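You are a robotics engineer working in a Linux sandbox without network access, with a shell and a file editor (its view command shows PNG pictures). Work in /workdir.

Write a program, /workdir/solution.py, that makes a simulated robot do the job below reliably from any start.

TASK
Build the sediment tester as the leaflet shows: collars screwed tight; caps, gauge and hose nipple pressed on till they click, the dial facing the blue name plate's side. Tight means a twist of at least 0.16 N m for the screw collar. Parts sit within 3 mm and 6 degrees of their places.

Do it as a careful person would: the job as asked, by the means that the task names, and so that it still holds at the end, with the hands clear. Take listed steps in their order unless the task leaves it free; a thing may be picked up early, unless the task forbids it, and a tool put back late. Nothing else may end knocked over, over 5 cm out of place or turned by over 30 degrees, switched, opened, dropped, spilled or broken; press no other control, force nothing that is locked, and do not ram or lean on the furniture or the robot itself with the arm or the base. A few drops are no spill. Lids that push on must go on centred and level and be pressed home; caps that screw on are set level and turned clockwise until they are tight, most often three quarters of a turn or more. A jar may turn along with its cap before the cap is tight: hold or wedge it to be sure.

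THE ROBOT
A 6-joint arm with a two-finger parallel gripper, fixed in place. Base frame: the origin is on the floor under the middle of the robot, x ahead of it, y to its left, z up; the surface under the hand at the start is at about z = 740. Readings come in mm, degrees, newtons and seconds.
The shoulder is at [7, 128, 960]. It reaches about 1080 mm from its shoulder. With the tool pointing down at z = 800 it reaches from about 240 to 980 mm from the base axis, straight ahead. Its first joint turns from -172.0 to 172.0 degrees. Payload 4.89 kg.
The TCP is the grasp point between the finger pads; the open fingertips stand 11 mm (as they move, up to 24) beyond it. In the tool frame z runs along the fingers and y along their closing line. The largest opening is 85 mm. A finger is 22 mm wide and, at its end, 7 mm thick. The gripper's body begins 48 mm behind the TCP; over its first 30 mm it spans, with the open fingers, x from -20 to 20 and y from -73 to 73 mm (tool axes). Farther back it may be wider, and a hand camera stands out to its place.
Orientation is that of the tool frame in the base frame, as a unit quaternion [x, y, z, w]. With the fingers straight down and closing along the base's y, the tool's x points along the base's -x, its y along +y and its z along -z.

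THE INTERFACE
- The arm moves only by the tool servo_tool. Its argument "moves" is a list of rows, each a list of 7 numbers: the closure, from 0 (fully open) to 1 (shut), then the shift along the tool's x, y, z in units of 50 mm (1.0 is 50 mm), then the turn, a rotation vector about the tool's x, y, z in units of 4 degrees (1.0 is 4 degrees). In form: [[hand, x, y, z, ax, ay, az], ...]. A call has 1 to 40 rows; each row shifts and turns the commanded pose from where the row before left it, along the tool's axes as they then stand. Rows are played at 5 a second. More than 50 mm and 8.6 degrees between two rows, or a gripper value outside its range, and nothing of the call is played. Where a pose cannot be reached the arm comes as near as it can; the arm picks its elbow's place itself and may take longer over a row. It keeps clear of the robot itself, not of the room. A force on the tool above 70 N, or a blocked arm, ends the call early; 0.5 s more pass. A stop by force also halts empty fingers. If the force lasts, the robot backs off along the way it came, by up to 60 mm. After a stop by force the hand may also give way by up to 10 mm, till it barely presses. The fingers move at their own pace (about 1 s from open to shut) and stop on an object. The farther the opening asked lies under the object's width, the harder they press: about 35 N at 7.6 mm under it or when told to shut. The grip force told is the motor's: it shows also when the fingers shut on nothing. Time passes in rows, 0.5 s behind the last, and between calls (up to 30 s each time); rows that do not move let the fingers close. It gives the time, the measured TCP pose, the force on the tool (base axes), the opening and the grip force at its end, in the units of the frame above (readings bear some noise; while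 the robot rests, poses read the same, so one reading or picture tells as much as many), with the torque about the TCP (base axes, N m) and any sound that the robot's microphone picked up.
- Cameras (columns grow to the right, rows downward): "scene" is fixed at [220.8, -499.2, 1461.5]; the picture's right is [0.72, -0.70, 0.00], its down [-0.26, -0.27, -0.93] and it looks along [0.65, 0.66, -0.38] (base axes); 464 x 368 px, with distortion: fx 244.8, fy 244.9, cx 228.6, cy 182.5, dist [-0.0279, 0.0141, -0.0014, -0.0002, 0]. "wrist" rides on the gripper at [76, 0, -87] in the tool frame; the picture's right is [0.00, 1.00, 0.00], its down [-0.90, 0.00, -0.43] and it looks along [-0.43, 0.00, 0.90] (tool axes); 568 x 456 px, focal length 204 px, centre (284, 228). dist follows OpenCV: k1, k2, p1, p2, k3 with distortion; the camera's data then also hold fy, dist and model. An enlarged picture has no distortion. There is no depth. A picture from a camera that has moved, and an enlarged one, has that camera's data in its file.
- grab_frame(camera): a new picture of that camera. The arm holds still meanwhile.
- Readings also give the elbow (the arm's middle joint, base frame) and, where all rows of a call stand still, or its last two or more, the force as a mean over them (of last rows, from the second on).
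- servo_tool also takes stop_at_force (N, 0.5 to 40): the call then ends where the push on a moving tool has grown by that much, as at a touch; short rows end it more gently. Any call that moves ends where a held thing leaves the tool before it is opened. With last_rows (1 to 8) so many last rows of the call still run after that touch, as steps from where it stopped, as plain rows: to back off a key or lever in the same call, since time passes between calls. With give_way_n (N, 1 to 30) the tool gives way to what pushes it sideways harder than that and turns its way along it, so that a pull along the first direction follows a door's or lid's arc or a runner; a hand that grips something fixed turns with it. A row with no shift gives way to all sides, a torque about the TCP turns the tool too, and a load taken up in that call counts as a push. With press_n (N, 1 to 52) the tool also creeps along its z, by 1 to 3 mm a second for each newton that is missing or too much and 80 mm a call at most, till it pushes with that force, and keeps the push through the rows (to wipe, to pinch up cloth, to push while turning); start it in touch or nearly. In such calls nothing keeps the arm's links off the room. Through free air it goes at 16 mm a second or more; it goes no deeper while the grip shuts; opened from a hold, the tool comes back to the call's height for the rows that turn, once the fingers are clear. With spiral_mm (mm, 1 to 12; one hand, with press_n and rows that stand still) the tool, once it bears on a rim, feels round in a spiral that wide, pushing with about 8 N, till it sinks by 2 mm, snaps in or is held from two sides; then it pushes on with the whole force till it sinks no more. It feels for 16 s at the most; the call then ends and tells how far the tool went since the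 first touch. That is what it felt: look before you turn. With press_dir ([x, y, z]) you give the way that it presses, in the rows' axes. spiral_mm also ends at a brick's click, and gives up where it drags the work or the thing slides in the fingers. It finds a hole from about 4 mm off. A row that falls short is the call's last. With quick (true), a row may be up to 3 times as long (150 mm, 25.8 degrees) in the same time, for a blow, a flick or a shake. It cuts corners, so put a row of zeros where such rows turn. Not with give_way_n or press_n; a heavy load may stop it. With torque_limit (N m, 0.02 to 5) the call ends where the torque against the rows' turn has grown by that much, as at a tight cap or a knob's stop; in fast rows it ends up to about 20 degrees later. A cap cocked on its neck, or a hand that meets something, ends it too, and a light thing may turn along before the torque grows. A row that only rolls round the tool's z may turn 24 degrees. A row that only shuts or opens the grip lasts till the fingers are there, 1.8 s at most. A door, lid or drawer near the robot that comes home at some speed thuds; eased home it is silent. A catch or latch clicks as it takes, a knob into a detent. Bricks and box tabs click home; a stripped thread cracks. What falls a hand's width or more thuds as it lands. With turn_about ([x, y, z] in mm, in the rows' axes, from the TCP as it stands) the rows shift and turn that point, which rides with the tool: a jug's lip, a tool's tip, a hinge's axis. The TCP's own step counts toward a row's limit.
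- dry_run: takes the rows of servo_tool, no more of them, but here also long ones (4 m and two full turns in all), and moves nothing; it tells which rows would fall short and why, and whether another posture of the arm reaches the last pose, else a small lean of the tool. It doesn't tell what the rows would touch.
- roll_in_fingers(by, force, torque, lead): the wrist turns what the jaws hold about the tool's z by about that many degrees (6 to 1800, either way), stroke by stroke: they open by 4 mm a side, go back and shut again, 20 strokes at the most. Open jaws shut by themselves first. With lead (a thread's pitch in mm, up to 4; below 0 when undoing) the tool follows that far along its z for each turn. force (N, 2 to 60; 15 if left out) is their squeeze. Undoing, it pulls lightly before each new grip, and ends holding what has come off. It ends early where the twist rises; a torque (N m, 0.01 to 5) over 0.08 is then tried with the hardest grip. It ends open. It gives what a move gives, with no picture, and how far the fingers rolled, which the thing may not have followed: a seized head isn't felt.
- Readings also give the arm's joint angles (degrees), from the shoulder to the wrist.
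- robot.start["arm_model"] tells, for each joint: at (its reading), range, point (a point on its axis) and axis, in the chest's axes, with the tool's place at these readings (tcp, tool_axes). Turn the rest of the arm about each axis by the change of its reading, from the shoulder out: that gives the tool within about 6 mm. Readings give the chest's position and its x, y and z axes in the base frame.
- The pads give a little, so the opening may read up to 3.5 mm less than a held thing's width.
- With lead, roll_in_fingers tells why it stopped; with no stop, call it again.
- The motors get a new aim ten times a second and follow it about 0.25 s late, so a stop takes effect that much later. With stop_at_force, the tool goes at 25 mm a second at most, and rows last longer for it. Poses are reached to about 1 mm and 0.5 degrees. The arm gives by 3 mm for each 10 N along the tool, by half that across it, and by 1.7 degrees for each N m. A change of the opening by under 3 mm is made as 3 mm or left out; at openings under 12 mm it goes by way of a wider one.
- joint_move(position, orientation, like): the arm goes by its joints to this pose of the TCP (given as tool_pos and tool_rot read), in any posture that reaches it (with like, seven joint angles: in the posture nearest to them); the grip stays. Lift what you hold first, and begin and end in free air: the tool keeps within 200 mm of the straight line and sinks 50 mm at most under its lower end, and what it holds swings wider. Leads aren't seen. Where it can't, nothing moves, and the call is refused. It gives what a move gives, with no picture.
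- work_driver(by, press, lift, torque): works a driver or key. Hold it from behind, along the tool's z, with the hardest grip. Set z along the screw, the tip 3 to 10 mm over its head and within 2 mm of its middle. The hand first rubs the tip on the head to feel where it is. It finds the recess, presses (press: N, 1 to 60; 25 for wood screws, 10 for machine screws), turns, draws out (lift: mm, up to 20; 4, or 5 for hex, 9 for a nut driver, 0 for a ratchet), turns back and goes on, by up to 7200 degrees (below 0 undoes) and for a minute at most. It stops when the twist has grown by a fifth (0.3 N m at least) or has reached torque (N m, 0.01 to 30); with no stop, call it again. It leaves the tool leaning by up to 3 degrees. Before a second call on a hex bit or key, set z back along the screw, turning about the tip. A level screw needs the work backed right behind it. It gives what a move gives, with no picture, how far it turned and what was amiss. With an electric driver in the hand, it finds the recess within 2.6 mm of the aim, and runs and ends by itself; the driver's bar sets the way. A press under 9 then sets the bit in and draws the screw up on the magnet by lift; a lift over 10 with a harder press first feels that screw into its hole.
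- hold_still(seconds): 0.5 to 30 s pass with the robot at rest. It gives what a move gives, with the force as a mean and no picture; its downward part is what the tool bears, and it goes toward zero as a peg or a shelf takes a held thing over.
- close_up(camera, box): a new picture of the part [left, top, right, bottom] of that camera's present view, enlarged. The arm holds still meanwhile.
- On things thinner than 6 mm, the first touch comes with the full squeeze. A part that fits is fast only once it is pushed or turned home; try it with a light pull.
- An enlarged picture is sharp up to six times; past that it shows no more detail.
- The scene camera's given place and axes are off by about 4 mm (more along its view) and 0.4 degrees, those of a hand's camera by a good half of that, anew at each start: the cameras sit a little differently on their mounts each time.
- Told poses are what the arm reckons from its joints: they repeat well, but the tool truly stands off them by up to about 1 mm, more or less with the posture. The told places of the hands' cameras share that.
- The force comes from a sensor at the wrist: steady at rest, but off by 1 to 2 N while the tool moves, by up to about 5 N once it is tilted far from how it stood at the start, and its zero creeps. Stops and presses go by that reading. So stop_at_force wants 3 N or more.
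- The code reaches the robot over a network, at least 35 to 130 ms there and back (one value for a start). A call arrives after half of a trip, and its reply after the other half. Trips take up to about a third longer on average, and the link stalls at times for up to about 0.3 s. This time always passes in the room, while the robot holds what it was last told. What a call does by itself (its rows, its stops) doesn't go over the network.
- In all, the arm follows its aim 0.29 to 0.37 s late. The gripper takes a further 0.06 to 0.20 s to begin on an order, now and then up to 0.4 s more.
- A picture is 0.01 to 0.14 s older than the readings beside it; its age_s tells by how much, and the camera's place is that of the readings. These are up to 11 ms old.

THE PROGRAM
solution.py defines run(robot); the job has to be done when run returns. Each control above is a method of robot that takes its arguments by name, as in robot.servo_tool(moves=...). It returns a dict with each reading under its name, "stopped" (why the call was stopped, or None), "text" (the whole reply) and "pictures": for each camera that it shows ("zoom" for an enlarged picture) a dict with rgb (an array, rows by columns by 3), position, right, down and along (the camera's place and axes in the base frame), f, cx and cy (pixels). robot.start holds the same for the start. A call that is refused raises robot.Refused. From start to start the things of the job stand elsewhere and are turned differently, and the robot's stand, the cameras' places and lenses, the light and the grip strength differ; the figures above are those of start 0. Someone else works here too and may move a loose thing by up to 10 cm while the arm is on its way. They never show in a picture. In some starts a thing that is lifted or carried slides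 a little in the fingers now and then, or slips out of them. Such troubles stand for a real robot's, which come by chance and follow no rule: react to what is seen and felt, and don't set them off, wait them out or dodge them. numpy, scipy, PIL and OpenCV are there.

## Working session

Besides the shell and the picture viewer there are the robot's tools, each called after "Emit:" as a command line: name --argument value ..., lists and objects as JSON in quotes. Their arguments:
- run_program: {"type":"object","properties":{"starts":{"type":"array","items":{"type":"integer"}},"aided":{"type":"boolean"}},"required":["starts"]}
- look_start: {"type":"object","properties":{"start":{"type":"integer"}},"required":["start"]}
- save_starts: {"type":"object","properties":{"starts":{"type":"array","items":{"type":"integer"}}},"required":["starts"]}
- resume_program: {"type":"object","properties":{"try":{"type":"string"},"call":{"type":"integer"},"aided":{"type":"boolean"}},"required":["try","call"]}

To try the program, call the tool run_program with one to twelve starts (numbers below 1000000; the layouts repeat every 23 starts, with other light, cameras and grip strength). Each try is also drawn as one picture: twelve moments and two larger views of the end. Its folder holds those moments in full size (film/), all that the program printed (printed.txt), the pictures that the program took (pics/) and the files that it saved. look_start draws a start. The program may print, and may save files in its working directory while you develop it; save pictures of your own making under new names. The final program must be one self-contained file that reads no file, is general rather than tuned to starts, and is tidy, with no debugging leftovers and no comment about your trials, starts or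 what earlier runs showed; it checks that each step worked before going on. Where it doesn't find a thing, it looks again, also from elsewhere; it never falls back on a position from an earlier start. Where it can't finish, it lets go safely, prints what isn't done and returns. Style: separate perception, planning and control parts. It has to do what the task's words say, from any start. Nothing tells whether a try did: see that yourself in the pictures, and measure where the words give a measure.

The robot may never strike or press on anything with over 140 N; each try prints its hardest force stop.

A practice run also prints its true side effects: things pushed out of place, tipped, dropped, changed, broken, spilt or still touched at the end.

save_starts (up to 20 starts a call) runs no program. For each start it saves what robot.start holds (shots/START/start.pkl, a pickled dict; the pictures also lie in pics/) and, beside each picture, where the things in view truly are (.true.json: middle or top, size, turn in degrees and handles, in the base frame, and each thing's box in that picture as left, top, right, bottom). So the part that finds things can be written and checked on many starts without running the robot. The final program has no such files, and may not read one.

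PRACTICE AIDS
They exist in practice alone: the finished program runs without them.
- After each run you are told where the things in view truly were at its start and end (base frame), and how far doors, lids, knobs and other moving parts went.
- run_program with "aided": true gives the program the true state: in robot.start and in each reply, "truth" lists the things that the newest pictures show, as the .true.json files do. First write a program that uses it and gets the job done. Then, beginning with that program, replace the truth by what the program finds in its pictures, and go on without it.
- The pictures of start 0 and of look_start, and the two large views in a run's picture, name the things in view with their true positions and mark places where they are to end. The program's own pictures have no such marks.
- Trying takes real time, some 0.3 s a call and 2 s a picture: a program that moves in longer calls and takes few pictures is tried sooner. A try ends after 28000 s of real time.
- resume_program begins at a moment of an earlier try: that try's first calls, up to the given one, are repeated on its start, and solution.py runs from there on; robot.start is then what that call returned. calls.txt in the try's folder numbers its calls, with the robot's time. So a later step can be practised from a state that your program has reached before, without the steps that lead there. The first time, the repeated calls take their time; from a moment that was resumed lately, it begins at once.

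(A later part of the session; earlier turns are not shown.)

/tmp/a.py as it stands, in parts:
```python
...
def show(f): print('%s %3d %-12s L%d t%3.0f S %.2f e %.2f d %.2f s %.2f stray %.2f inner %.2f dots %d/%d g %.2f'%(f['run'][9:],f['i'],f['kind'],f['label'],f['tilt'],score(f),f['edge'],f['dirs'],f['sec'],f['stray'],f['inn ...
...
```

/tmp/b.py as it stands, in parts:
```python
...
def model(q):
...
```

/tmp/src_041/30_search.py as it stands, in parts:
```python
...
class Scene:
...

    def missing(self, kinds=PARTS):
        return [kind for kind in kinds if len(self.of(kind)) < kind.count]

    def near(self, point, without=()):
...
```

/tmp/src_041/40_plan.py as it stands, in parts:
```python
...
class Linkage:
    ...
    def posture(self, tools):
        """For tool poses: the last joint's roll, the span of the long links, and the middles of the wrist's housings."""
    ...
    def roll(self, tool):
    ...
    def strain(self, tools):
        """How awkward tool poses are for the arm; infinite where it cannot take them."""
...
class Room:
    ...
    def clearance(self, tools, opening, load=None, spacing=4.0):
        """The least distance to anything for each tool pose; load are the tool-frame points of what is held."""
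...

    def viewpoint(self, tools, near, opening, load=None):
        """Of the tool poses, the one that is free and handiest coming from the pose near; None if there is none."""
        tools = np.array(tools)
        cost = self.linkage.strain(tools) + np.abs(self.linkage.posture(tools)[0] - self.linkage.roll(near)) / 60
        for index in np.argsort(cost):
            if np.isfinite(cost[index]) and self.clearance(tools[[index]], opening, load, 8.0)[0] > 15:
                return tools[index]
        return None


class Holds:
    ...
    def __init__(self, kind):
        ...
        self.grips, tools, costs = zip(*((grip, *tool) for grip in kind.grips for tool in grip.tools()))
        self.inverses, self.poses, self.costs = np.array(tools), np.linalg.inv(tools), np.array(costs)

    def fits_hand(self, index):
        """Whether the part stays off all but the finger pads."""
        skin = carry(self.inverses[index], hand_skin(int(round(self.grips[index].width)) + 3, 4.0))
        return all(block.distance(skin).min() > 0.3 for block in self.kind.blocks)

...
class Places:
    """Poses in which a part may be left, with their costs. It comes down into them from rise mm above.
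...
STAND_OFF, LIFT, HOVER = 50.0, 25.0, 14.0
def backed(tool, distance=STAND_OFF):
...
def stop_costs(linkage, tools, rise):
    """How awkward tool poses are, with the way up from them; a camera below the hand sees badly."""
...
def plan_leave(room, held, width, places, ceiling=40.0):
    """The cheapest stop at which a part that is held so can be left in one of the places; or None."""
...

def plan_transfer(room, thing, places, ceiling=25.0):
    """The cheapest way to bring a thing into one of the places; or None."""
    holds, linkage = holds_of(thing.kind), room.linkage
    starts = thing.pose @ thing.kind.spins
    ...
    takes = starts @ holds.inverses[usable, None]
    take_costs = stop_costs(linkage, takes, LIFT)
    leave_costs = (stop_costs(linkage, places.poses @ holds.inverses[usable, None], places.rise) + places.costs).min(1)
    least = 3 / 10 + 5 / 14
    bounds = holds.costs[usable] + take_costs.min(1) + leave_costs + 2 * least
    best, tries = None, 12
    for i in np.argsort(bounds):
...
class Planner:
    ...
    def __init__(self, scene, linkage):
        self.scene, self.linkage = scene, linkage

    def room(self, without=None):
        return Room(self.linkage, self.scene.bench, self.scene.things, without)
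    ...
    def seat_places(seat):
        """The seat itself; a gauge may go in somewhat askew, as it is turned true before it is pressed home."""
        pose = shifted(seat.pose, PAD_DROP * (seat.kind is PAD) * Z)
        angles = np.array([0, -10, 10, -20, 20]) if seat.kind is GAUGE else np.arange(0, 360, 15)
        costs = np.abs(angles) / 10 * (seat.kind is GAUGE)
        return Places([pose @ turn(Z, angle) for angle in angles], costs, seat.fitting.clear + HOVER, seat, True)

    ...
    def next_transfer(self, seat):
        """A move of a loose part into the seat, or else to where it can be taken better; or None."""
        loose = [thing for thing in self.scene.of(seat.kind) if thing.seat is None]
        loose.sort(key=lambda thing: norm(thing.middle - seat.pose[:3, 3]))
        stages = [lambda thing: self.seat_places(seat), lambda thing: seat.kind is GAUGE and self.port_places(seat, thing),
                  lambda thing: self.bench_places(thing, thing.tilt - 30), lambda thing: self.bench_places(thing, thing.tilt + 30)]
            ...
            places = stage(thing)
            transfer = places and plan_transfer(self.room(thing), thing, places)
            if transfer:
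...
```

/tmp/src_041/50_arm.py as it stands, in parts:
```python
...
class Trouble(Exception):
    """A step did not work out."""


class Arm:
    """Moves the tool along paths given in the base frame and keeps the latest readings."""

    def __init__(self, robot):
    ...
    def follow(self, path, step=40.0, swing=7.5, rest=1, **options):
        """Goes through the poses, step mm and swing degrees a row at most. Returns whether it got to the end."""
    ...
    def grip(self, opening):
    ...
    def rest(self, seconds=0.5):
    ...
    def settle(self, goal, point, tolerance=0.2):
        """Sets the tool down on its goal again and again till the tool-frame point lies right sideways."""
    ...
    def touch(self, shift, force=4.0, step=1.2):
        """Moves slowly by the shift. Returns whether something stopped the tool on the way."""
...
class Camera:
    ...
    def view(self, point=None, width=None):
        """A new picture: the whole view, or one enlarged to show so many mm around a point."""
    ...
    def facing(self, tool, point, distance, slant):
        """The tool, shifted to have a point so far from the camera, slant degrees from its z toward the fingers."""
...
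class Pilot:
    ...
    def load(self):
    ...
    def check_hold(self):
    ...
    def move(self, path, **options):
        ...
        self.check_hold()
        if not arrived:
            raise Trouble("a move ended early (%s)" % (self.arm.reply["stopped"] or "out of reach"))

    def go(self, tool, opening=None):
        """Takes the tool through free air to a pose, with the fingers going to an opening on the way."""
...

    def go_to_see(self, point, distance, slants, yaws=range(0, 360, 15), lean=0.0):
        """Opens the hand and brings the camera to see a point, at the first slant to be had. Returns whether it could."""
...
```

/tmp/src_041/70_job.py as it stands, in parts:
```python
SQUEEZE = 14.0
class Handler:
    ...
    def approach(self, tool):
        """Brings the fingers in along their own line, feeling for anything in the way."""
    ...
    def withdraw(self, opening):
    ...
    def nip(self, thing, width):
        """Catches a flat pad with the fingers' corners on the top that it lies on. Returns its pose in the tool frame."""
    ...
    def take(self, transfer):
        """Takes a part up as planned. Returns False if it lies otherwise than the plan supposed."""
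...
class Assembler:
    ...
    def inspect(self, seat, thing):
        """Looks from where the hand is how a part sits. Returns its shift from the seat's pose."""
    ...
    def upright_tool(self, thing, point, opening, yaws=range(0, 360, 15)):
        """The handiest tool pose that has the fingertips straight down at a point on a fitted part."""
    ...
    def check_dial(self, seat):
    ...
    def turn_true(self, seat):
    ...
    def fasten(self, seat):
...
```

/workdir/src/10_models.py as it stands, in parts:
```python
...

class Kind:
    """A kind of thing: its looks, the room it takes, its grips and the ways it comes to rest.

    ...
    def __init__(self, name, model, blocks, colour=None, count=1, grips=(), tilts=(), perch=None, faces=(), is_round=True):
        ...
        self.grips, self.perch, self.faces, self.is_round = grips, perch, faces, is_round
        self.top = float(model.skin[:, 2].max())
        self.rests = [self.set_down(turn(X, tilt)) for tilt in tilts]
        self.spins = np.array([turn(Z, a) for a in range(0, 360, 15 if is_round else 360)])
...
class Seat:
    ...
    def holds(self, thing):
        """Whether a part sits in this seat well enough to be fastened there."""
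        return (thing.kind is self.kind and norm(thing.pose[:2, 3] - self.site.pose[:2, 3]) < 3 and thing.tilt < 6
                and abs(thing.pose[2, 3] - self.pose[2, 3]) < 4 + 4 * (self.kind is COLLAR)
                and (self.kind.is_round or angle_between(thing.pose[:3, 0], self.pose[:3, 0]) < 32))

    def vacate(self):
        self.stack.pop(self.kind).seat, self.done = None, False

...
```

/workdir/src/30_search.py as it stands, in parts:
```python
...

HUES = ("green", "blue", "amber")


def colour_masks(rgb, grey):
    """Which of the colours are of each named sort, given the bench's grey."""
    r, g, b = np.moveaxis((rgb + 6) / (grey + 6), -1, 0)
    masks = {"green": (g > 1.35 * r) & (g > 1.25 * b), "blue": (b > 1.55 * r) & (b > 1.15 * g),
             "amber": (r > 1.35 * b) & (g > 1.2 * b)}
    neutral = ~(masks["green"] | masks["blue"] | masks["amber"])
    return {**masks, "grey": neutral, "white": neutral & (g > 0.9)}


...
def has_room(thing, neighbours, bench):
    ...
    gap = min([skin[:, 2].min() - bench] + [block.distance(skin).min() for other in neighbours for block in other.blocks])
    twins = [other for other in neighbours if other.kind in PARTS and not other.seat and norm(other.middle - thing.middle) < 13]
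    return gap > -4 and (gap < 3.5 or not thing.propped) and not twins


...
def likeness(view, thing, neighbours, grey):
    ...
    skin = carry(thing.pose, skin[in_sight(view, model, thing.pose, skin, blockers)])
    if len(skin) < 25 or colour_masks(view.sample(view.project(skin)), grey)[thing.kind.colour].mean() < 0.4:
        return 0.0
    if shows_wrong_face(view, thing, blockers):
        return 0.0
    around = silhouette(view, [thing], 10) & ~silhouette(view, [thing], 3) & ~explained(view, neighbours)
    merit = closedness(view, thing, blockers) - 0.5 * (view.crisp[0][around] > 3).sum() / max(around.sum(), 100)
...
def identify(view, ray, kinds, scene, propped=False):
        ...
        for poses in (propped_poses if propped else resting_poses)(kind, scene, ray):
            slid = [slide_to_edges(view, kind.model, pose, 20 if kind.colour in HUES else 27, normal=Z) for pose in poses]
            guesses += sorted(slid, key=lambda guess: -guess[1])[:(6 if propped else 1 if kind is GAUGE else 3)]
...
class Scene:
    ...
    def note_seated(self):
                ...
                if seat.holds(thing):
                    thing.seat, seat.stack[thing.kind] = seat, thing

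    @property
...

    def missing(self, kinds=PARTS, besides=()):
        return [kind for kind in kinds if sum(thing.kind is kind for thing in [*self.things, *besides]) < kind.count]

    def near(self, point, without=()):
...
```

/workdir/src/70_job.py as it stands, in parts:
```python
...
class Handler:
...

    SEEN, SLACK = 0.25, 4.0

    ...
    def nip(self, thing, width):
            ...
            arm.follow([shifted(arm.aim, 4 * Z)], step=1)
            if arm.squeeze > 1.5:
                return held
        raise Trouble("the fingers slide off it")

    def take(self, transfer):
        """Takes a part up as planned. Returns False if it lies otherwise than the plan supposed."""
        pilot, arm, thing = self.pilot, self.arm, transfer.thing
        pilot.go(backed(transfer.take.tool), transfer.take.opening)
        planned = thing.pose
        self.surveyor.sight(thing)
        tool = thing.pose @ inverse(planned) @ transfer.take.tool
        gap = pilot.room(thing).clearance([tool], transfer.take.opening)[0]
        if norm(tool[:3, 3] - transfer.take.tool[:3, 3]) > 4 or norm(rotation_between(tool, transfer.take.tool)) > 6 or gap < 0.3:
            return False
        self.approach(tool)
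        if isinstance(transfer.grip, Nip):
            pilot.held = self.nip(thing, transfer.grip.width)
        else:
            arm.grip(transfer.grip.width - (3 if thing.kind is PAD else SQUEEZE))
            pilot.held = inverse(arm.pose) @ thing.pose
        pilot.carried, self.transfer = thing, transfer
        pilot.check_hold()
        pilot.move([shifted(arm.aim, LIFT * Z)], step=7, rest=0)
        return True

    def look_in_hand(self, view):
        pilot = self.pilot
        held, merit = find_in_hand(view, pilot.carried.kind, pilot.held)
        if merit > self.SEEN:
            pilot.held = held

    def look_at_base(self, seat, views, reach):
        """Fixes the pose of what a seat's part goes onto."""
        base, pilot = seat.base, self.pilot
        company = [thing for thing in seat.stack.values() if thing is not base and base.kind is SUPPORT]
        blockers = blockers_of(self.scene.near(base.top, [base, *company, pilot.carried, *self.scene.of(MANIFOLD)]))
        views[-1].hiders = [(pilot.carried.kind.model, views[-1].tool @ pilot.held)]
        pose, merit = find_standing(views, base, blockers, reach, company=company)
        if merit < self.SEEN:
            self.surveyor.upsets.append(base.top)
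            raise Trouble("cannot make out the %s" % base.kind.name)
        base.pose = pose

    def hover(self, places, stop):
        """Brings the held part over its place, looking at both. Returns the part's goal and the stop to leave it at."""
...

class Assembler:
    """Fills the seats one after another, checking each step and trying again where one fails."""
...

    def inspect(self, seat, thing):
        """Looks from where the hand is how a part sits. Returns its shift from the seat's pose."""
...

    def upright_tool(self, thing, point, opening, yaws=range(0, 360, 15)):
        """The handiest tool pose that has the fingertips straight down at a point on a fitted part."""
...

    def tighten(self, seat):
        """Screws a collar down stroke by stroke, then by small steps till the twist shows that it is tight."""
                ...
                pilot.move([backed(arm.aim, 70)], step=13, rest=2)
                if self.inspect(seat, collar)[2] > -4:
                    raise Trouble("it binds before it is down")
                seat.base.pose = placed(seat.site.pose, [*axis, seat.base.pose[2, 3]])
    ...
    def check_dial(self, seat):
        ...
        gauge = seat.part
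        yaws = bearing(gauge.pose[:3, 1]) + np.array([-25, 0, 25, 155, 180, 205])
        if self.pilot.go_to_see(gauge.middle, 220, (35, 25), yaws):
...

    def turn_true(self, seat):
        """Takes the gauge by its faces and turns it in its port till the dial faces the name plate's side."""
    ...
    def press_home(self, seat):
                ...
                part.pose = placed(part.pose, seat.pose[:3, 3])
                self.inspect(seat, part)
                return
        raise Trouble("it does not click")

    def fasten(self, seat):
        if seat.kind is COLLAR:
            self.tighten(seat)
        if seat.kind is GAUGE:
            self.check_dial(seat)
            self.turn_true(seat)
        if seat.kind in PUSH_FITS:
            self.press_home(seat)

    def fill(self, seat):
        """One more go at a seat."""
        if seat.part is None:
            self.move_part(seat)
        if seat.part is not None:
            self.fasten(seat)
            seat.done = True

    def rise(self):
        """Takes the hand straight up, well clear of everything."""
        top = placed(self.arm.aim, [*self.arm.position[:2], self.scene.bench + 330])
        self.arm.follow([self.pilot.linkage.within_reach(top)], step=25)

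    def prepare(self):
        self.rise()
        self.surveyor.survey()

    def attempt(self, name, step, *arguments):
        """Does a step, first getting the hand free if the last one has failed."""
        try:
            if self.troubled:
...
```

```bash
cd /workdir && cat > /tmp/lk.py <<'E'
import sys,time; sys.path.insert(0,'/workdir/dev')
from idv import *
from multiprocessing import Pool
cv2.setNumThreads(1)
def work(f):
    run=f.split('/')[-3]; i=int(f[-7:-4]); out=[]
    R=recs(run,i); grey=pickle.load(open('/workdir/runs/%s/s00.pkl'%run,'rb'))['grey']
    for r in R:
        if r['f']=='sight':
            v=rv(run,i); nb=[Thing(K[n],p) for n,p in r['near']]; t=Thing(K[r['kind']],r['guess'])
            t.pose=refit(v,t,nb,5,freedom(t))
            out.append(('sight',r['kind'],run[-1],i,round(likeness(v,t,nb,grey),2),round(r['merit'],2)))
        if r['f']=='stand' and r['reach']==3:
            v=rv(run,i); nb=[Thing(K[n],p) for n,p in r['near']]; t=Thing(K[r['kind']],r['guess'])
            t.pose,m=find_standing([v],t,blockers_of(nb),3,sway=2)
            d=pickle.load(open('/workdir/runs/%s/s00.pkl'%run,'rb'))
            nb+=[Thing(MANIFOLD,p) for n,p,_ in d['things'] if n=='manifold']
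            out.append(('inspect',r['kind'],run[-1],i,round(likeness(v,t,nb,grey),2),round(m,2),round(t.tilt,1)))
    return out
if __name__=='__main__':
    with Pool(2) as p: R=sum(p.map(work,sorted(glob.glob('/workdir/runs/041*/v/*.rec')),8),[])
    for f in ('sight','inspect'):
        for k in PARTS:
            S=sorted([r for r in R if r[0]==f and r[1]==k.name],key=lambda r:r[4])
            if S: print(f,k.name,len(S),'med',S[len(S)//2][4],[tuple(float(x) if isinstance(x,float) else x for x in r[2:]) for r in S[:6]])
E
time OMP_NUM_THREADS=1 python3 /tmp/lk.py
```

```text
sight pad support 25 med 0.83 [('5', 154, 0.0, -0.02), ('5', 178, 0.61, 0.74), ('8', 144, 0.64, 0.65), ('4', 49, 0.65, 0.84), ('6', 52, 0.67, 0.85), ('1', 48, 0.68, 0.84)]
sight cotton pad 23 med 0.63 [('8', 160, 0.0, 0.0), ('5', 186, 0.59, 0.72), ('5', 190, 0.59, 0.72), ('5', 182, 0.6, 0.71), ('8', 182, 0.61, 0.69), ('8', 186, 0.61, 0.71)]
sight filter funnel 18 med 0.71 [('5', 198, 0.61, 0.71), ('5', 194, 0.64, 0.71), ('5', 201, 0.66, 0.73), ('4', 73, 0.68, 0.75), ('1', 79, 0.69, 0.78), ('3', 74, 0.7, 0.78)]
sight screw collar 26 med 0.66 [('3', 91, 0.0, 0.0), ('8', 248, 0.54, 0.64), ('4', 94, 0.55, 0.66), ('5', 210, 0.59, 0.67), ('5', 215, 0.59, 0.64), ('5', 205, 0.6, 0.66)]
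sight dust cap 16 med 0.67 [('4', 109, 0.61, 0.67), ('7', 110, 0.62, 0.68), ('1', 111, 0.65, 0.69), ('5', 232, 0.65, 0.68), ('1', 106, 0.66, 0.72), ('4', 99, 0.66, 0.69)]
sight vacuum gauge 33 med 0.42 [('5', 303, 0.05, 0.0), ('5', 282, 0.22, 0.37), ('5', 258, 0.23, 0.42), ('1', 130, 0.26, 0.53), ('5', 259, 0.27, 0.33), ('5', 237, 0.29, 0.43)]
sight hose nipple 8 med 0.54 [('4', 122, 0.51, 0.55), ('4', 124, 0.52, 0.64), ('4', 125, 0.53, 0.61), ('4', 127, 0.53, 0.61), ('4', 131, 0.54, 0.6), ('4', 133, 0.55, 0.61)]
inspect pad support 24 med 0.74 [('8', 155, 0.56, 0.72, 0.4), ('5', 153, 0.57, 0.69, 0.2), ('1', 51, 0.6, 0.71, 0.3), ('3', 57, 0.61, 0.73, 0.2), ('2', 68, 0.63, 0.72, 0.1), ('5', 149, 0.63, 0.74, 0.3)]
inspect cotton pad 21 med 0.51 [('7', 63, 0.37, 0.56, 5.2), ('6', 67, 0.39, 0.59, 4.1), ('5', 193, 0.43, 0.61, 3.7), ('7', 71, 0.44, 0.63, 4.4), ('7', 67, 0.45, 0.64, 4.4), ('5', 185, 0.46, 0.57, 1.2)]
inspect filter funnel 18 med 0.57 [('1', 82, 0.0, 0.68, 0.2), ('3', 81, 0.0, 0.7, 0.3), ('3', 85, 0.0, 0.7, 0.3), ('4', 83, 0.0, 0.66, 0.1), ('5', 204, 0.0, 0.62, 0.4), ('8', 197, 0.0, 0.63, 2.8)]
inspect screw collar 33 med 0.6 [('1', 96, 0.44, 0.58, 1.0), ('3', 107, 0.46, 0.57, 0.9), ('8', 205, 0.49, 0.62, 2.0), ('4', 88, 0.52, 0.68, 1.8), ('5', 218, 0.54, 0.65, 2.0), ('4', 97, 0.55, 0.66, 1.0)]
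inspect dust cap 30 med 0.73 [('3', 120, 0.0, 0.83, 0.4), ('5', 230, 0.58, 0.72, 0.8), ('4', 108, 0.59, 0.68, 0.4), ('4', 102, 0.61, 0.7, 0.4), ('4', 103, 0.61, 0.71, 0.3), ('5', 235, 0.63, 0.72, 0.9)]
inspect vacuum gauge 2 med 0.63 [('4', 121, 0.22, 0.48, 0.4), ('4', 119, 0.63, 0.68, 0.6)]
real	0m27.367s
user	0m50.204s
sys	0m2.041s
```

```bash
cd /workdir && python3 dev/idv.py 041_start1:82,130 041_start3:81,120 041_start8:197 041_start5:282,258 041_start4:121 size=260 cols=4
```

```text
(no output)
```

View /tmp/m.png

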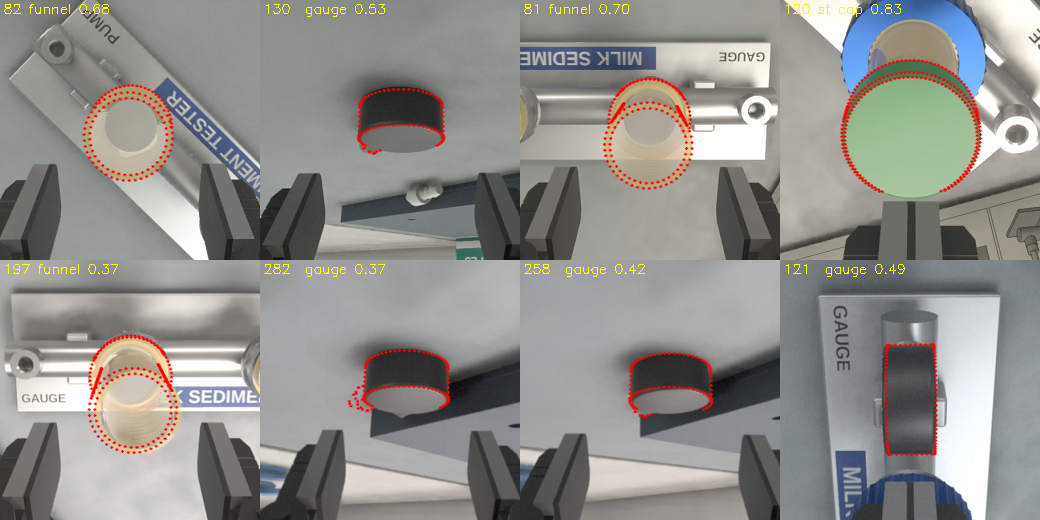

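```bash
cd /workdir && cat > /tmp/e1.py <<'E'
import sys; sys.path.insert(0,'/workdir/dev')
from sub import sub
f='src/30_search.py'
sub(f,'''def colour_masks(rgb, grey):
    """Which of the colours are of each named sort, given the bench's grey."""
    r, g, b = np.moveaxis((rgb + 6) / (grey + 6), -1, 0)
    masks = {"green": (g > 1.35 * r) & (g > 1.25 * b), "blue": (b > 1.55 * r) & (b > 1.15 * g),
             "amber": (r > 1.35 * b) & (g > 1.2 * b)}
    neutral = ~(masks["green"] | masks["blue"] | masks["amber"])
    return {**masks, "grey": neutral, "white": neutral & (g > 0.9)}
''','''def colour_masks(rgb, grey, boost=1.0):
    """Which of the colours are of each named sort, given the bench's grey; with a boost, pale hues count too."""
    r, g, b = np.moveaxis((rgb + 6) / (grey + 6), -1, 0) ** boost
    masks = {"green": (g > 1.35 * r) & (g > 1.25 * b), "blue": (b > 1.55 * r) & (b > 1.15 * g),
             "amber": (r > 1.35 * b) & (g > 1.2 * b)}
    neutral = ~(masks["green"] | masks["blue"] | masks["amber"])
    return {**masks, "grey": neutral, "white": neutral & (g > 0.9)}
''')
sub(f,'''    if len(skin) < 25 or colour_masks(view.sample(view.project(skin)), grey)[thing.kind.colour].mean() < 0.4:
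        return 0.0
    if shows_wrong_face(view, thing, blockers):
        return 0.0
''','''    if len(skin) < 25 or shows_wrong_face(view, thing, blockers):
        return 0.0
    if colour_masks(view.sample(view.project(skin)), grey, 3 if thing.kind.hue else 1)[thing.kind.colour].mean() < 0.4:
        return 0.0
''')
sub(f,'''HUES = ("green", "blue", "amber")


def colour_masks''','''def colour_masks''')
sub(f,'20 if kind.colour in HUES else 27','20 if kind.hue else 27')
sub(f,'''    def missing(self, kinds=PARTS, besides=()):
        return [kind for kind in kinds if sum(thing.kind is kind for thing in [*self.things, *besides]) < kind.count]
''','''    def missing(self, kinds=PARTS):
        return [kind for kind in kinds if len(self.of(kind)) < kind.count]
''')
f='src/10_models.py'
sub(f,'''class Kind:
    """A kind of thing''','''HUES = ("green", "blue", "amber")


class Kind:
    """A kind of thing''')
sub(f,'''        self.top = float(model.skin[:, 2].max())
''','''        self.hue, self.top = colour if colour in HUES else None, float(model.skin[:, 2].max())
''')
E
python3 /tmp/e1.py && OMP_NUM_THREADS=1 python3 /tmp/lk.py | grep -v "^sight" ; grep -h "reach" runs/041*/log.txt | cut -c100-400 | head -1; cat dev/sub.py
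```

```text
inspect pad support 24 med 0.74 [('8', 155, 0.56, 0.72, 0.4), ('5', 153, 0.57, 0.69, 0.2), ('1', 51, 0.6, 0.71, 0.3), ('3', 57, 0.61, 0.73, 0.2), ('2', 68, 0.63, 0.72, 0.1), ('5', 149, 0.63, 0.74, 0.3)]
inspect cotton pad 21 med 0.51 [('7', 63, 0.37, 0.56, 5.2), ('6', 67, 0.39, 0.59, 4.1), ('5', 193, 0.43, 0.61, 3.7), ('7', 71, 0.44, 0.63, 4.4), ('7', 67, 0.45, 0.64, 4.4), ('5', 185, 0.46, 0.57, 1.2)]
inspect filter funnel 18 med 0.59 [('4', 80, 0.52, 0.62, 0.2), ('8', 200, 0.54, 0.6, 0.2), ('4', 76, 0.57, 0.64, 0.1), ('5', 200, 0.57, 0.63, 0.5), ('5', 204, 0.57, 0.62, 0.4), ('8', 193, 0.57, 0.65, 0.2)]
inspect screw collar 33 med 0.6 [('1', 96, 0.44, 0.58, 1.0), ('3', 107, 0.46, 0.57, 0.9), ('8', 205, 0.49, 0.62, 2.0), ('4', 88, 0.52, 0.68, 1.8), ('5', 218, 0.54, 0.65, 2.0), ('4', 97, 0.55, 0.66, 1.0)]
inspect dust cap 30 med 0.73 [('5', 230, 0.58, 0.72, 0.8), ('4', 108, 0.59, 0.68, 0.4), ('4', 102, 0.61, 0.7, 0.4), ('4', 103, 0.61, 0.71, 0.3), ('5', 235, 0.63, 0.72, 0.9), ('5', 236, 0.63, 0.73, 0.9)]
inspect vacuum gauge 2 med 0.63 [('4', 121, 0.22, 0.48, 0.4), ('4', 119, 0.63, 0.68, 0.6)]
 as far as the arm can: row 10 (row 10: the arm would meet the robot's body; short by 
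def sub(f,a,b,n=1):
    f='/workdir/'+f if f[0]!='/' else f
    s=open(f).read(); assert s.count(a)>=1,(f,a); open(f,'w').write(s.replace(a,b) if n==0 else s.replace(a,b,n))
```

```bash
cd /workdir && cat > /tmp/e2.py <<'E'
import sys; sys.path.insert(0,'/workdir/dev')
from sub import sub
f='src/30_search.py'
sub(f,'''    twins = [other for other in neighbours if other.kind in PARTS and not other.seat and norm(other.middle - thing.middle) < 13]
    return gap > -4 and (gap < 3.5 or not thing.propped) and not twins
''','''    rivals = [other for other in neighbours if other.kind is thing.kind or (other.kind in PARTS and not other.seat)]
    return gap > -4 and (gap < 3.5 or not thing.propped) and all(norm(other.middle - thing.middle) > 13 for other in rivals)
''')
f='src/10_models.py'
sub(f,'''        return (thing.kind is self.kind and norm(thing.pose[:2, 3] - self.site.pose[:2, 3]) < 3 and thing.tilt < 6
''','''        axis = (self.site if self.kind is COLLAR else self).pose[:2, 3]
        return (thing.kind is self.kind and norm(thing.pose[:2, 3] - axis) < 3 and thing.tilt < 6
''')
sub(f,'''    def vacate(self):
''','''    def fill(self, thing):
        self.stack[self.kind], thing.seat = thing, self

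    def vacate(self):
''')
sub('src/30_search.py','''                    thing.seat, seat.stack[thing.kind] = seat, thing
''','''                    seat.fill(thing)
''')
f='src/40_plan.py'
sub(f,'''    def viewpoint(self, tools, near, opening, load=None):
        """Of the tool poses, the one that is free and handiest coming from the pose near; None if there is none."""
        tools = np.array(tools)
        cost = self.linkage.strain(tools) + np.abs(self.linkage.posture(tools)[0] - self.linkage.roll(near)) / 60
        for index in np.argsort(cost):
            if np.isfinite(cost[index]) and self.clearance(tools[[index]], opening, load, 8.0)[0] > 15:
                return tools[index]
        return None
''','''    def hidden(self, eyes, point):
        """For each eye, the share of a small level patch round the point that things hide from it."""
        patch = point + 14 * np.array([heading(a) for a in range(0, 360, 60)])
        lines = patch[:, None] + np.arange(20, 150, 8)[:, None] * unit(eyes[:, None] - patch)[:, :, None]
        return (self.gaps(np.concatenate(lines), self.bench, 1.0) < 0).reshape(len(eyes), -1).mean(1)

    def viewpoint(self, tools, costs, point, near, besides=None):
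        """Of the tool poses, the free one that sees a point best and is handiest coming from the pose near; or None.

        besides is an eye that has seen the point already, and is kept away from.
        """
        eyes, linkage = tools[:, :3, 3] + tools[:, :3, :3] @ EYE, self.linkage
        costs = costs + linkage.strain(tools) + np.abs(linkage.posture(tools)[0] - linkage.roll(near)) / 60
        costs += 12 * self.hidden(eyes, point)
        if besides is not None:
            costs += [max(35 - angle_between(eye - point, besides - point), 0) / 3 for eye in eyes]
        for index in np.argsort(costs):
            if np.isfinite(costs[index]) and self.clearance(tools[[index]], 85, spacing=8.0)[0] > 15:
                return tools[index]
        return None
''')
sub(f,'''        self.inverses, self.poses, self.costs = np.array(tools), np.linalg.inv(tools), np.array(costs)
''','''        self.inverses, self.poses, self.costs = np.array(tools), np.linalg.inv(tools), np.array(costs)
        if kind is GAUGE:
            # Only its stem shows how a gauge lies in the fingers, so holds that hide it from the camera cost more.
            eyes = self.inverses[:, :3, 3] + self.inverses[:, :3, :3] @ EYE
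            self.costs += 2 * CASE.contains(np.linspace(-3 * Z, eyes, 50)).any(0)
''')
sub(f,'''def plan_transfer(room, thing, places, ceiling=25.0):
    """The cheapest way to bring a thing into one of the places; or None."""
''','''def plan_transfer(room, thing, places, tried=(), ceiling=25.0):
    """The cheapest way to bring a thing into one of the places, shunning tool poses that were tried; or None."""
''')
sub(f,'''    take_costs = stop_costs(linkage, takes, LIFT)
''','''    take_costs = stop_costs(linkage, takes, LIFT)
    for tool in tried:
        if norm(tool[:3, 3] - thing.middle) < 60:
            take_costs += 2 * (np.linalg.norm((takes - tool) * [20, 20, 20, 1], axis=(2, 3)) < 12)
''')
sub(f,'''        self.scene, self.linkage = scene, linkage

    def room''','''        self.scene, self.linkage, self.tried = scene, linkage, []

    def room''')
sub(f,'''        pose = shifted(seat.pose, PAD_DROP * (seat.kind is PAD) * Z)
        angles''','''        angles''')
sub(f,'Places([pose @ turn(Z, angle) for angle in angles], costs','Places([seat.release @ turn(Z, angle) for angle in angles], costs')
sub(f,'''        loose = [thing for thing in self.scene.of(seat.kind) if thing.seat is None]
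        loose.sort(key=lambda thing: norm(thing.middle - seat.pose[:3, 3]))
''','''        loose = sorted(self.scene.loose(seat.kind), key=lambda thing: norm(thing.middle - seat.pose[:3, 3]))
''')
sub(f,'plan_transfer(self.room(thing), thing, places)','plan_transfer(self.room(thing), thing, places, self.tried)')
f='src/50_arm.py'
sub(f,'''    """A step did not work out."""
''','''    """A step did not work out."""


class OutOfReach(Trouble):
    """The arm cannot take a pose."""
''')
sub(f,'''        if not arrived:
            raise Trouble("a move ended early (%s)" % (self.arm.reply["stopped"] or "out of reach"))
''','''        if self.arm.reply["stopped"]:
            raise Trouble("a move ended early (%s)" % self.arm.reply["stopped"])
        if not arrived:
            raise OutOfReach("the arm does not get there")
''')
s=open('/workdir/'+f).read(); i=s.index('    def go_to_see(')
open('/workdir/'+f,'w').write(s[:i]+'''    def reach(self, tool):
        """Takes the open hand to a pose, if one is given. Returns whether it got there."""
        try:
            if tool is not None:
                self.go(tool, 85)
        except OutOfReach:
            return False
        return tool is not None

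    def go_to_see(self, point, distances, slants, tools=None, besides=None):
        """Brings the camera to see a point, the hand turned like one of the tools. Returns whether it could.

        The first distances and slants are preferred; besides is an eye to keep away from.
        """
        tools = tools or [tool_down(point, yaw) for yaw in range(0, 360, 15)]
        poses, costs = zip(*((self.camera.facing(tool, point, distance, slant), i + j) for tool in tools
                             for (i, distance), (j, slant) in itertools.product(enumerate(distances), enumerate(slants))))
        return self.reach(self.room().viewpoint(np.array(poses), np.array(costs), point, self.arm.aim, besides))
''')
E
python3 /tmp/e2.py
cat > src/60_survey.py <<'E'


# =============================================================================
# The job
# =============================================================================

class Surveyor:
    """Takes the camera round the bench and keeps the scene up to date.

    clutter are spots that turned out to be nothing, upsets the points where parts were lost. Once it is wary,
    parts may lie in any pose, and each find is checked from two sides.
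    """

    HEIGHT, LOW, FIELD = 415.0, 340.0, 640.0
    HINTED, PLAIN = 0.35, 0.44
    FAINT, DOUBTFUL, LIKELY, CERTAIN = 0.15, 0.25, 0.3, 0.55

    def __init__(self, pilot):
        self.pilot, self.camera, self.scene = pilot, pilot.camera, pilot.scene
        self.clutter, self.upsets, self.blanks, self.wary = [], [], [], False

    def overview(self, point, height=HEIGHT):
        """A picture of the bench around a point, or None where the arm cannot get."""
        point = np.array([point[0], point[1], self.scene.bench])
        tools = [tool_down(point, bearing(point - self.pilot.linkage.base) + yaw) for yaw in (-15, 0, 15)]
        for slant in (10, 18, 26, 34):
            if self.pilot.go_to_see(point, [height / np.cos(np.radians(slant))], [slant], tools):
                return self.camera.view(point, self.FIELD * height / self.HEIGHT)
        return None

    def find_fixtures(self):
        """Sweeps over the bench, from the middle outward, till both boards and the manifold are found."""
        base, scene = self.pilot.linkage.base, self.scene
        scene.things = []
        for radius, swing in itertools.product((700, 520), (0, 22, 44, -22, 66, -44, 88)):
            view = self.overview(base + radius * heading(swing))
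            for guess in find_fixtures(view, scene, self.HINTED) if view else []:
                view = self.overview(guess.middle)
                for thing in find_fixtures(view, scene, self.PLAIN) if view else []:
                    if norm(thing.middle - guess.middle) < 50:
                        scene.add(thing)
                        scene.grey = bench_grey(view) if scene.grey is None or thing.kind is MANIFOLD else scene.grey
            if not scene.missing(FIXTURES):
                return
        raise Trouble("cannot find the " + " or the ".join(kind.name for kind in scene.missing(FIXTURES)))

    def check_fixture(self, view, fixture):
        """Notes where a board or the manifold stands now."""
        found, merit = find_fixture(view, fixture.kind, self.scene)
        if merit > self.PLAIN and norm(flat(found.middle - fixture.middle)) + abs(found.pose[:3, 0] @ fixture.pose[:3, 1]) * 150 > 6:
            self.scene.move_fixture(fixture, found.pose)
        if not self.scene.seats or fixture.kind in BOARDS:
            level = placed(fixture.pose, [*fixture.pose[:2, 3], self.scene.bench])
            fixture.pose = fit_model([view], fixture.kind.model, level, LEVEL_FIT, reach=6).pose

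    def next_spot(self, view, hue, tried, changed=False):
        """The most promising point of an overview for an unknown part of this hue; or None."""
        best, best_merit = None, 0.0
        for merit, pixel, spot_hue in find_spots(view, self.scene, changed):
            point = view.at_height(pixel, self.scene.bench + 20)
            merit *= 0.4 ** sum(norm(point - other) < 20 for other in self.clutter)
            if (spot_hue == hue and merit > best_merit and norm(pixel - view.size / 2) < 0.45 * view.size[1]
                    and all(norm(point - other) > 15 for other in tried)):
                best, best_merit = point, merit
        return best

    def guesses(self, view, point, kinds):
        """The missing parts of these kinds that a close picture may show about a point; as (merit, thing), best first."""
        ray, kinds = (view.eye, point - view.eye), self.scene.missing(kinds)
        finds = [find for propped in range(1 + self.wary) for find in identify(view, ray, kinds, self.scene, bool(propped))]
        finds.sort(key=lambda find: -find[0])
        return [find for find in finds if find[0] > max(self.DOUBTFUL, 0.6 * finds[0][0])]

    def confirm(self, first, finds):
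        """Looks at a find from a second side. Notes and returns the part that explains both pictures, if one does."""
        scene, things = self.scene, [thing for _, thing in finds]
        point = things[0].middle
        if not self.pilot.go_to_see(point, (230, 280, 330), (25, 10), besides=first.eye):
            return None
        second = self.camera.view(point, 130)
        finds = cross_check(things, first, second, scene)
        if all(merit < self.CERTAIN for merit, _ in finds):
            kinds = [kind for kind in PARTS if kind.hue == things[0].kind.hue]
            finds += cross_check([thing for _, thing in self.guesses(second, point, kinds)], second, first, scene)
        merit, thing = max(finds, key=lambda find: find[0], default=(0, None))
        if merit < self.LIKELY:
            return None
        scene.add(thing)
        return thing

    def search(self, view, changed=False):
        """Enlarges the spots of an overview one by one, then checks the finds that leave a doubt."""
        scene, doubtful = self.scene, []
        for hue in (*HUES, None):
            kinds, tried, misses = [kind for kind in PARTS if kind.hue == hue], [], 0
            while scene.missing(kinds) and misses < (2 if hue else 4):
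                point = self.next_spot(view, hue, tried, changed)
                if point is None:
                    break
                tried.append(point)
                close_view = self.camera.view(point, 130)
                finds = self.guesses(close_view, point, kinds)
                if not finds:
                    self.clutter.append(point)
                    misses += 1
                elif self.wary or finds[0][0] < self.CERTAIN or finds[0][1].kind is GAUGE:
                    scene.things.append(finds[0][1])
                    doubtful.append((point, close_view, finds))
                else:
                    scene.add(finds[0][1])
        scene.bare = np.vstack([scene.bare, find_bare_bench(view, scene)])
        for point, close_view, finds in doubtful:
            scene.things.remove(finds[0][1])
            if not self.confirm(close_view, finds):
                self.clutter.append(point)

    def scan(self, point, height=HEIGHT):
        """Looks around a point: at a fixture that stands there, and for missing parts."""
        view = self.overview(point, height)
        if view is not None:
            for fixture in self.scene.of(*FIXTURES):
                if norm(fixture.pose[:2, 3] - point[:2]) < 20:
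                    self.check_fixture(view, fixture)
            self.search(view)

    def photograph_manifold(self):
        """Takes pictures of the bare manifold from both sides, against which a part that falls on it will show."""
        manifold, self.blanks = self.scene.of(MANIFOLD)[0], []
        for side in (-1, 1):
            point = carry(manifold.pose, 130 * side * Y)
            if self.pilot.go_to_see(point, [self.HEIGHT], (10, 18, 26)):
                self.blanks.append((self.camera.view(manifold.middle, 520), manifold.pose))

    def scan_manifold(self):
        manifold = self.scene.of(MANIFOLD)[0]
        for blank, pose in self.blanks:
            motion = manifold.pose @ inverse(pose)
            if self.scene.missing() and self.pilot.reach(motion @ blank.tool):
                view = self.camera.view(manifold.middle, 520)
                self.search(view, changes(view, blank, motion, self.scene.bench + 20))

    def study(self, point):
        """Looks closely for a missing part at a point, or on whatever lies below it."""
        scene = self.scene
        point = np.array([*point[:2], 10 + max(height for height, _ in scene.tops((point, -Z), scene.things))])
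        if self.pilot.go_to_see(point, (230, 280, 330), (0, 12, 24)):
            view = self.camera.view(point, 130)
            finds = self.guesses(view, point, PARTS)
            thing = finds and self.confirm(view, finds)
            if thing:
                thing.trusted = norm(flat(thing.middle - point)) < 3

    def find_perched_pad(self, point):
        """A pad that lies in its place on the board, near a point; or None."""
        scene, view, tried = self.scene, self.overview(point), []
        for _ in range(8 if view else 0):
            tried.append(self.next_spot(view, None, tried))
            if tried[-1] is None:
                break
            for merit, thing in self.guesses(self.camera.view(tried[-1], 130), tried[-1], [PAD, SUPPORT])[:1]:
                if merit > self.CERTAIN and thing.kind is PAD and scene.is_perched(thing):
                    return thing
        return None

    def calibrate(self):
        """Finds the error of the camera's told pose, and the bench's height, from views all round a pad."""
        pilot, scene = self.pilot, self.scene
        for attempt in range(5):
            pad = self.find_perched_pad(scene.of(PAD_BOARD)[0].middle + 30 * attempt * heading(120 * attempt))
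            if pad is None:
                continue
            outward, views = bearing(pad.middle - pilot.linkage.base), []
            for yaw, lean, slant in ((0, 25, 28), (0, -25, 25), (-90, 0, 0), (-90, 0, 36), (0, 0, 0), (80, 0, 36), (80, 0, 0)):
                tools = [tool_down(pad.middle, outward + yaw + swing, lean) for swing in (-15, 0, 15)]
                if pilot.go_to_see(pad.middle, [175], [slant], tools):
                    views.append(self.camera.view(pad.middle, 65))
            error, pose, misfit = camera_error(views, PAD.model, pad.pose)
            bench = pose[2, 3] - PAD.perch - BOARD_TOP
            if misfit < 1.5 and abs(bench - scene.bench) < 6:
                self.camera.error, scene.bench = self.camera.error @ error, bench
                return
        raise Trouble("cannot calibrate the camera on a pad")

    def find_parts(self, kinds=PARTS):
        """Looks over the boards and the manifold, then in ever wider rings, till no part of these kinds is missing."""
        scene = self.scene
        for reach, height in ((0, self.HEIGHT), (150, self.LOW), (280, self.HEIGHT)):
            for kind, side in itertools.product(FIXTURES, (0, 90, 180, 270) if reach else (0,)):
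                if scene.missing(kinds):
                    self.scan(carry(scene.of(kind)[0].pose, reach * heading(side)), height)
            if self.wary and not reach:
                self.scan_manifold()
        self.wary |= bool(scene.missing(kinds))

    def sight(self, thing):
        """Looks from where the hand is whether a loose part still lies about there, and notes its pose."""
        scene, view = self.scene, self.camera.view(thing.middle, 130)
        neighbours = scene.near(thing.middle, [thing])
        spread = np.minimum(freedom(thing), (4, 4, 0.5, 1.5, 1.5, 2 if thing.propped else 8))
        found = Thing(thing.kind, refit(view, thing, neighbours, 5, spread))
        if likeness(view, found, neighbours, scene.grey) > self.LIKELY:
            thing.pose = found.pose
        elif not thing.trusted:
            self.lose(thing)
            raise Trouble("it is no longer where it was")

    def lose(self, thing):
        """Notes that a part has to be found again, about where it was last."""
        self.scene.things.remove(thing)
        if thing.seat:
            thing.seat.vacate()
        self.upsets.append(thing.middle)
        self.wary = True

    def find_again(self):
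        """Looks for lost parts where they were lost, then all round there."""
        scene = self.scene
        while self.upsets:
            point = self.upsets.pop()
            nearest = min(scene.of(*FIXTURES), key=lambda fixture: fixture.blocks[0].distance(point))
            steps = [(self.study, point), (self.scan, nearest.middle), (self.scan, point, self.LOW)]
            steps += [(self.scan_manifold,)] * (nearest.kind is MANIFOLD)
            steps += [(self.scan, point + 130 * heading(side), self.LOW) for side in (0, 120, 240)]
            for step, *arguments in steps:
                if len(scene.of(*PARTS)) + len(self.upsets) < sum(kind.count for kind in PARTS):
                    step(*arguments)
        scene.note_seated()

    def survey(self):
        self.find_fixtures()
        self.calibrate()
        self.scan(self.scene.of(MANIFOLD)[0].middle)
        self.photograph_manifold()
        self.scene.seats = seats_on(self.scene.of(MANIFOLD)[0])
        self.find_parts()
E
python3 - <<'E'
s=open('/workdir/src/70_job.py').read()
a=s.index('    def take(self, transfer):'); b=s.index('class Assembler:')
s=s[:a]+'''    def take(self, transfer):
        """Takes a part up as planned. Returns False if it lies otherwise than the plan supposed."""
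        pilot, arm, thing, width = self.pilot, self.arm, transfer.thing, transfer.grip.width
        planned, thing.pose = transfer.take.tool, transfer.take.tool @ transfer.held
        self.planner.tried.append(planned)
        pilot.go(backed(planned), transfer.take.opening)
        self.surveyor.sight(thing)
        tool = thing.pose @ inverse(transfer.held)
        gap = pilot.room(thing).clearance([tool], transfer.take.opening)[0]
        if norm(tool[:3, 3] - planned[:3, 3]) > 4 or norm(rotation_between(tool, planned)) > 6 or gap < 0.3:
            self.planner.tried.pop()
            return False
        self.approach(tool)
        if isinstance(transfer.grip, Nip):
            pilot.held = self.nip(thing, width)
        else:
            arm.grip(width - (3 if thing.kind is PAD else SQUEEZE))
            pilot.held = inverse(arm.pose) @ thing.pose
        if not arm.holds or abs(arm.opening + 1 - width) > 4:
            self.surveyor.lose(thing)
            raise Trouble("the fingers do not close on it")
        pilot.carried, self.transfer, thing.propped, thing.trusted = thing, transfer, False, False
        pilot.move([shifted(arm.aim, LIFT * Z)], step=7, rest=0)
        return True

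    def fit_base(self, seat, views, reach):
        """The pose of what a seat's part goes onto, and how well the first of the views bears it out."""
        base = seat.base
        company = [thing for thing in seat.stack.values() if thing is not base and base.kind is SUPPORT]
        neighbours = self.scene.near(base.top, [base, *company, self.pilot.carried, *self.scene.of(MANIFOLD)])
        return find_standing(views, base, blockers_of(neighbours), reach, 2.0 if seat.kind is COLLAR else 0.5, company)

    def look_at_base(self, seat, tool):
        """Fixes the pose of what a seat's part goes onto, if possible with the hand turned as tool is. Returns the view."""
        base, site = seat.base, seat.site
        for tools in ([tool], None):
            if self.pilot.go_to_see(base.top, (160, 200, 250), (20, 8), tools):
                view = self.camera.view(base.top, 75)
                pose, merit = self.fit_base(seat, [view], 6)
                if merit > self.BORNE_OUT:
                    base.pose = pose
                    if seat.kind is COLLAR and norm(pose[:2, 3] - site.pose[:2, 3]) > 1.5:
                        site.pose = placed(site.pose, [*pose[:2, 3], site.pose[2, 3]])
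                    return view
        if base.seat and base is list(seat.stack.values())[-1]:
            self.surveyor.lose(base)
        self.surveyor.scan(self.scene.of(MANIFOLD)[0].middle)
        raise Trouble("cannot make out the %s" % base.kind.name)

    def hover(self, goal, base_view):
        """Brings the held part over its goal and looks how it lies in the fingers. Returns the goal as it then is."""
        pilot, places, kind = self.pilot, self.transfer.places, self.pilot.carried.kind
        seat = places.seat
        for _ in range(4):
            goal = placed(goal, seat.release[:3, 3]) if seat else goal
            pilot.go(shifted(goal @ inverse(pilot.held), places.rise * Z))
            view = self.camera.view(carry(self.arm.pose @ pilot.held, kind.model.middle) - 10 * Z, kind.model.span + 45)
            before, (held, merit) = pilot.held, find_in_hand(view, kind, pilot.held)
            pilot.held = held if merit > self.SEEN else before
            if norm(pilot.held[:3, 3] - before[:3, 3]) < 3 and norm(rotation_between(pilot.held, before)) < 4:
                if seat:
                    view.hiders = [(kind.model, view.tool @ pilot.held)]
                    seat.base.pose = self.fit_base(seat, [base_view, view], 1)[0]
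                return placed(goal, seat.release[:3, 3]) if seat else goal
            stop = plan_leave(pilot.room(), pilot.held, self.transfer.grip.width, places)
            if stop is None:
                break
            goal, self.transfer.leave = stop.tool @ pilot.held, stop
        raise Trouble("it has slid too far in the fingers")

    def lower(self, goal, entry, drift):
        """Lets the held part down by feel, drifting sideways. Returns whether it came to rest at about its goal."""
        pilot, arm = self.pilot, self.arm
        above = shifted(goal, (entry + 2) * Z) @ inverse(pilot.held)
        pilot.move([above], step=5, rest=0, stop_at_force=7)
        arm.settle(above, pilot.held[:3, 3])
        touched = arm.touch(drift - (entry + 11) * Z)
        pilot.check_hold()
        if not touched:
            raise Trouble("there is nothing under it")
        return carry(arm.pose, pilot.held[:3, 3])[2] - goal[2, 3] < self.SLACK

    def leave(self, base_view):
        """Sets the held part down as planned and lets go."""
        pilot, arm, transfer = self.pilot, self.arm, self.transfer
        thing, seat, goal = transfer.thing, transfer.places.seat, transfer.leave.tool @ transfer.held
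        for attempt in range(7):
            goal = self.hover(goal, base_view)
            aim = shifted(goal, 0.07 * (attempt + 8) * (attempt > 1) * heading(137 * attempt))
            drift = flat(seat.site.pose[:3, 3] - goal[:3, 3]) if seat and seat.kind is COLLAR else np.zeros(3)
            if self.lower(aim, seat.fitting.entry if seat else 4, drift):
                thing.pose = arm.pose @ pilot.held
                if thing.kind is PAD:
                    arm.grip(transfer.grip.width + 1.5)
                return self.withdraw(transfer.leave.opening)
            height = (goal @ inverse(pilot.held))[2, 3] + transfer.places.rise
            pilot.move([placed(arm.aim, [*arm.aim[:2, 3], height])], step=8, rest=0)
        raise Trouble("it does not go down into its place")

    def move(self, transfer):
        """Carries out a transfer. Returns False if it has to be planned anew."""
        seat = transfer.places.seat
        base_view = seat and self.look_at_base(seat, transfer.leave.tool)
        if not self.take(transfer):
            return False
        self.leave(base_view)
        return True

    def put_back(self):
        """Sets the held part down where it was taken."""
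        pilot, arm, thing, home = self.pilot, self.arm, self.pilot.carried, self.transfer.take
        arm.follow([shifted(arm.aim, LIFT * Z)], step=7)
        pilot.go(shifted(home.tool, LIFT * Z))
        arm.touch(-(LIFT + 2) * Z)
        thing.pose = arm.pose @ pilot.held
        self.surveyor.lose(thing)
        self.withdraw(home.opening)

    def free_hand(self):
        """After a step has failed: puts back a part that is still held, or notes that it has slipped; and backs away."""
        pilot, arm, thing = self.pilot, self.arm, self.pilot.carried
        arm.rest(1.0)
        if thing is not None and arm.holds:
            return self.put_back()
        if thing is not None:
            thing.pose, pilot.carried = arm.pose @ pilot.held, None
            self.surveyor.lose(thing)
        if arm.holds:
            arm.grip(arm.opening + 8)
        room = pilot.room()
        if room.clearance([arm.aim], arm.opening)[0] < 20 or thing is not None:
            ways = [backed(arm.aim), shifted(arm.aim, STAND_OFF * Z)]
            gaps = room.clearance([blend(arm.aim, way, 0.3) for way in ways], arm.opening)
            arm.follow([ways[int(np.argmax(gaps))]], step=13, stop_at_force=15)


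'''+s[b:]
s=s.replace('SEEN, SLACK = 0.25, 4.0','SEEN, BORNE_OUT, SLACK = 0.25, 0.35, 4.0')
s=s.replace('''        raise Trouble("the fingers slide off it")''','''        return held''')
s=s.replace('''            if arm.squeeze > 1.5:
                return held
''','''            if arm.squeeze > 1.5:
                break
''')
a=s.index('    def inspect(self, seat, thing):'); b=s.index('    def upright_tool(')
s=s[:a]+'''    def inspect(self, seat):
        """Looks from where the hand is how a seat's part sits; if it is gone or askew, it has to be found again."""
        scene, part = self.scene, seat.part
        view, neighbours = self.camera.view(part.middle, part.kind.model.span + 35), scene.near(part.middle, [part])
        blockers = blockers_of([thing for thing in neighbours if thing.kind is not MANIFOLD])
        part.pose = find_standing([view], part, blockers, 3, 0.7 if part.kind is PAD else 2.0)[0]
        if likeness(view, part, neighbours, scene.grey) < Surveyor.FAINT or not seat.holds(part):
            self.surveyor.lose(part)
            raise Trouble("it does not sit in its place")

    def move_part(self, seat):
        """Moves a loose part into the seat, or else to where it can be taken better."""
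        transfer = self.planner.next_transfer(seat)
        if transfer is None:
            for thing in self.scene.loose(seat.kind):
                self.surveyor.lose(thing)
            raise Trouble("none lies where it can be taken")
        if not self.handler.move(transfer):
            return
        if transfer.places.final:
            seat.fill(transfer.thing)
            if seat.kind is PAD:
                seat.part.pose = seat.pose
            self.inspect(seat)
        elif not transfer.places.seat:
            self.surveyor.lose(transfer.thing)

'''+s[b:]
s=s.replace('''    def tighten(self, seat):''','''    def centre_pad(self, seat):
        """Draws a pad that lies on its support's rim into the recess, with a light touch of the shut fingers."""
        pilot, arm, pad = self.pilot, self.arm, seat.part
        for _ in range(3):
            miss = flat(seat.pose[:3, 3] - pad.pose[:3, 3])
            if norm(miss) < 1.0:
                return
            tool = self.upright_tool(pad, pad.top, 0)
            pilot.go(backed(tool, 25), 0)
            pilot.move([backed(tool, 5)], step=6)
            arm.touch(-9 * Z, 3, step=0.6)
            arm.follow([shifted(arm.aim, miss + 0.3 * unit(miss))], step=0.5)
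            pilot.move([backed(arm.aim, 4), backed(arm.aim, 70)], step=13, rest=2)
            self.inspect(seat)

    def tighten(self, seat):''')
s=s.replace('''                if self.inspect(seat, collar)[2] > -4:
''','''                self.inspect(seat)
                if collar.pose[2, 3] > seat.pose[2, 3] - 4:
''')
a=s.index('        yaws = bearing(gauge.pose[:3, 1])'); b=s.index('    def turn_true(')
s=s[:a]+'''        tools = [tool_down(gauge.middle, bearing(gauge.pose[:3, 1]) + yaw) for yaw in (-25, 0, 25, 155, 180, 205)]
        if self.pilot.go_to_see(gauge.middle, (220, 270), (35, 28), tools):
            if shows_wrong_face(self.camera.view(gauge.middle, 110), gauge, blockers_of(self.scene.near(gauge.middle, [gauge]))):
                gauge.pose = gauge.pose @ turn(Z, 180)
                seat.vacate()
                raise Trouble("its dial faces the wrong way")

'''+s[b:]
s=s.replace('''                self.inspect(seat, part)
                return
''','''                return self.inspect(seat)
''')
a=s.index('    def fasten(self, seat):'); b=s.index('    def rise(self):')
s=s[:a]+'''    def fasten(self, seat):
        if seat.kind is PAD:
            self.centre_pad(seat)
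        if seat.kind is COLLAR:
            self.tighten(seat)
        if seat.kind is GAUGE:
            self.check_dial(seat)
            self.turn_true(seat)
        if seat.kind in PUSH_FITS:
            self.press_home(seat)
        if seat.kind is GAUGE and angle_between(seat.part.pose[:3, 0], seat.pose[:3, 0]) > 4:
            raise Trouble("its dial looks to the side")

    def fill(self, seat):
        """One more go at a seat."""
        self.surveyor.find_again()
        if seat.part is None and not self.scene.loose(seat.kind):
            self.surveyor.find_parts([seat.kind])
            self.scene.note_seated()
            if seat.part is None and not self.scene.loose(seat.kind):
                seat.tries += self.TRIES // 3
                raise Trouble("cannot find one")
        if seat.part is None:
            self.move_part(seat)
        if seat.part is not None:
            self.fasten(seat)
            seat.done = True

'''+s[b:]
open('/workdir/src/70_job.py','w').write(s)
E
./build.sh && python3 -m pyflakes solution.py 2>/dev/null | head
```

```text
(no output)
```

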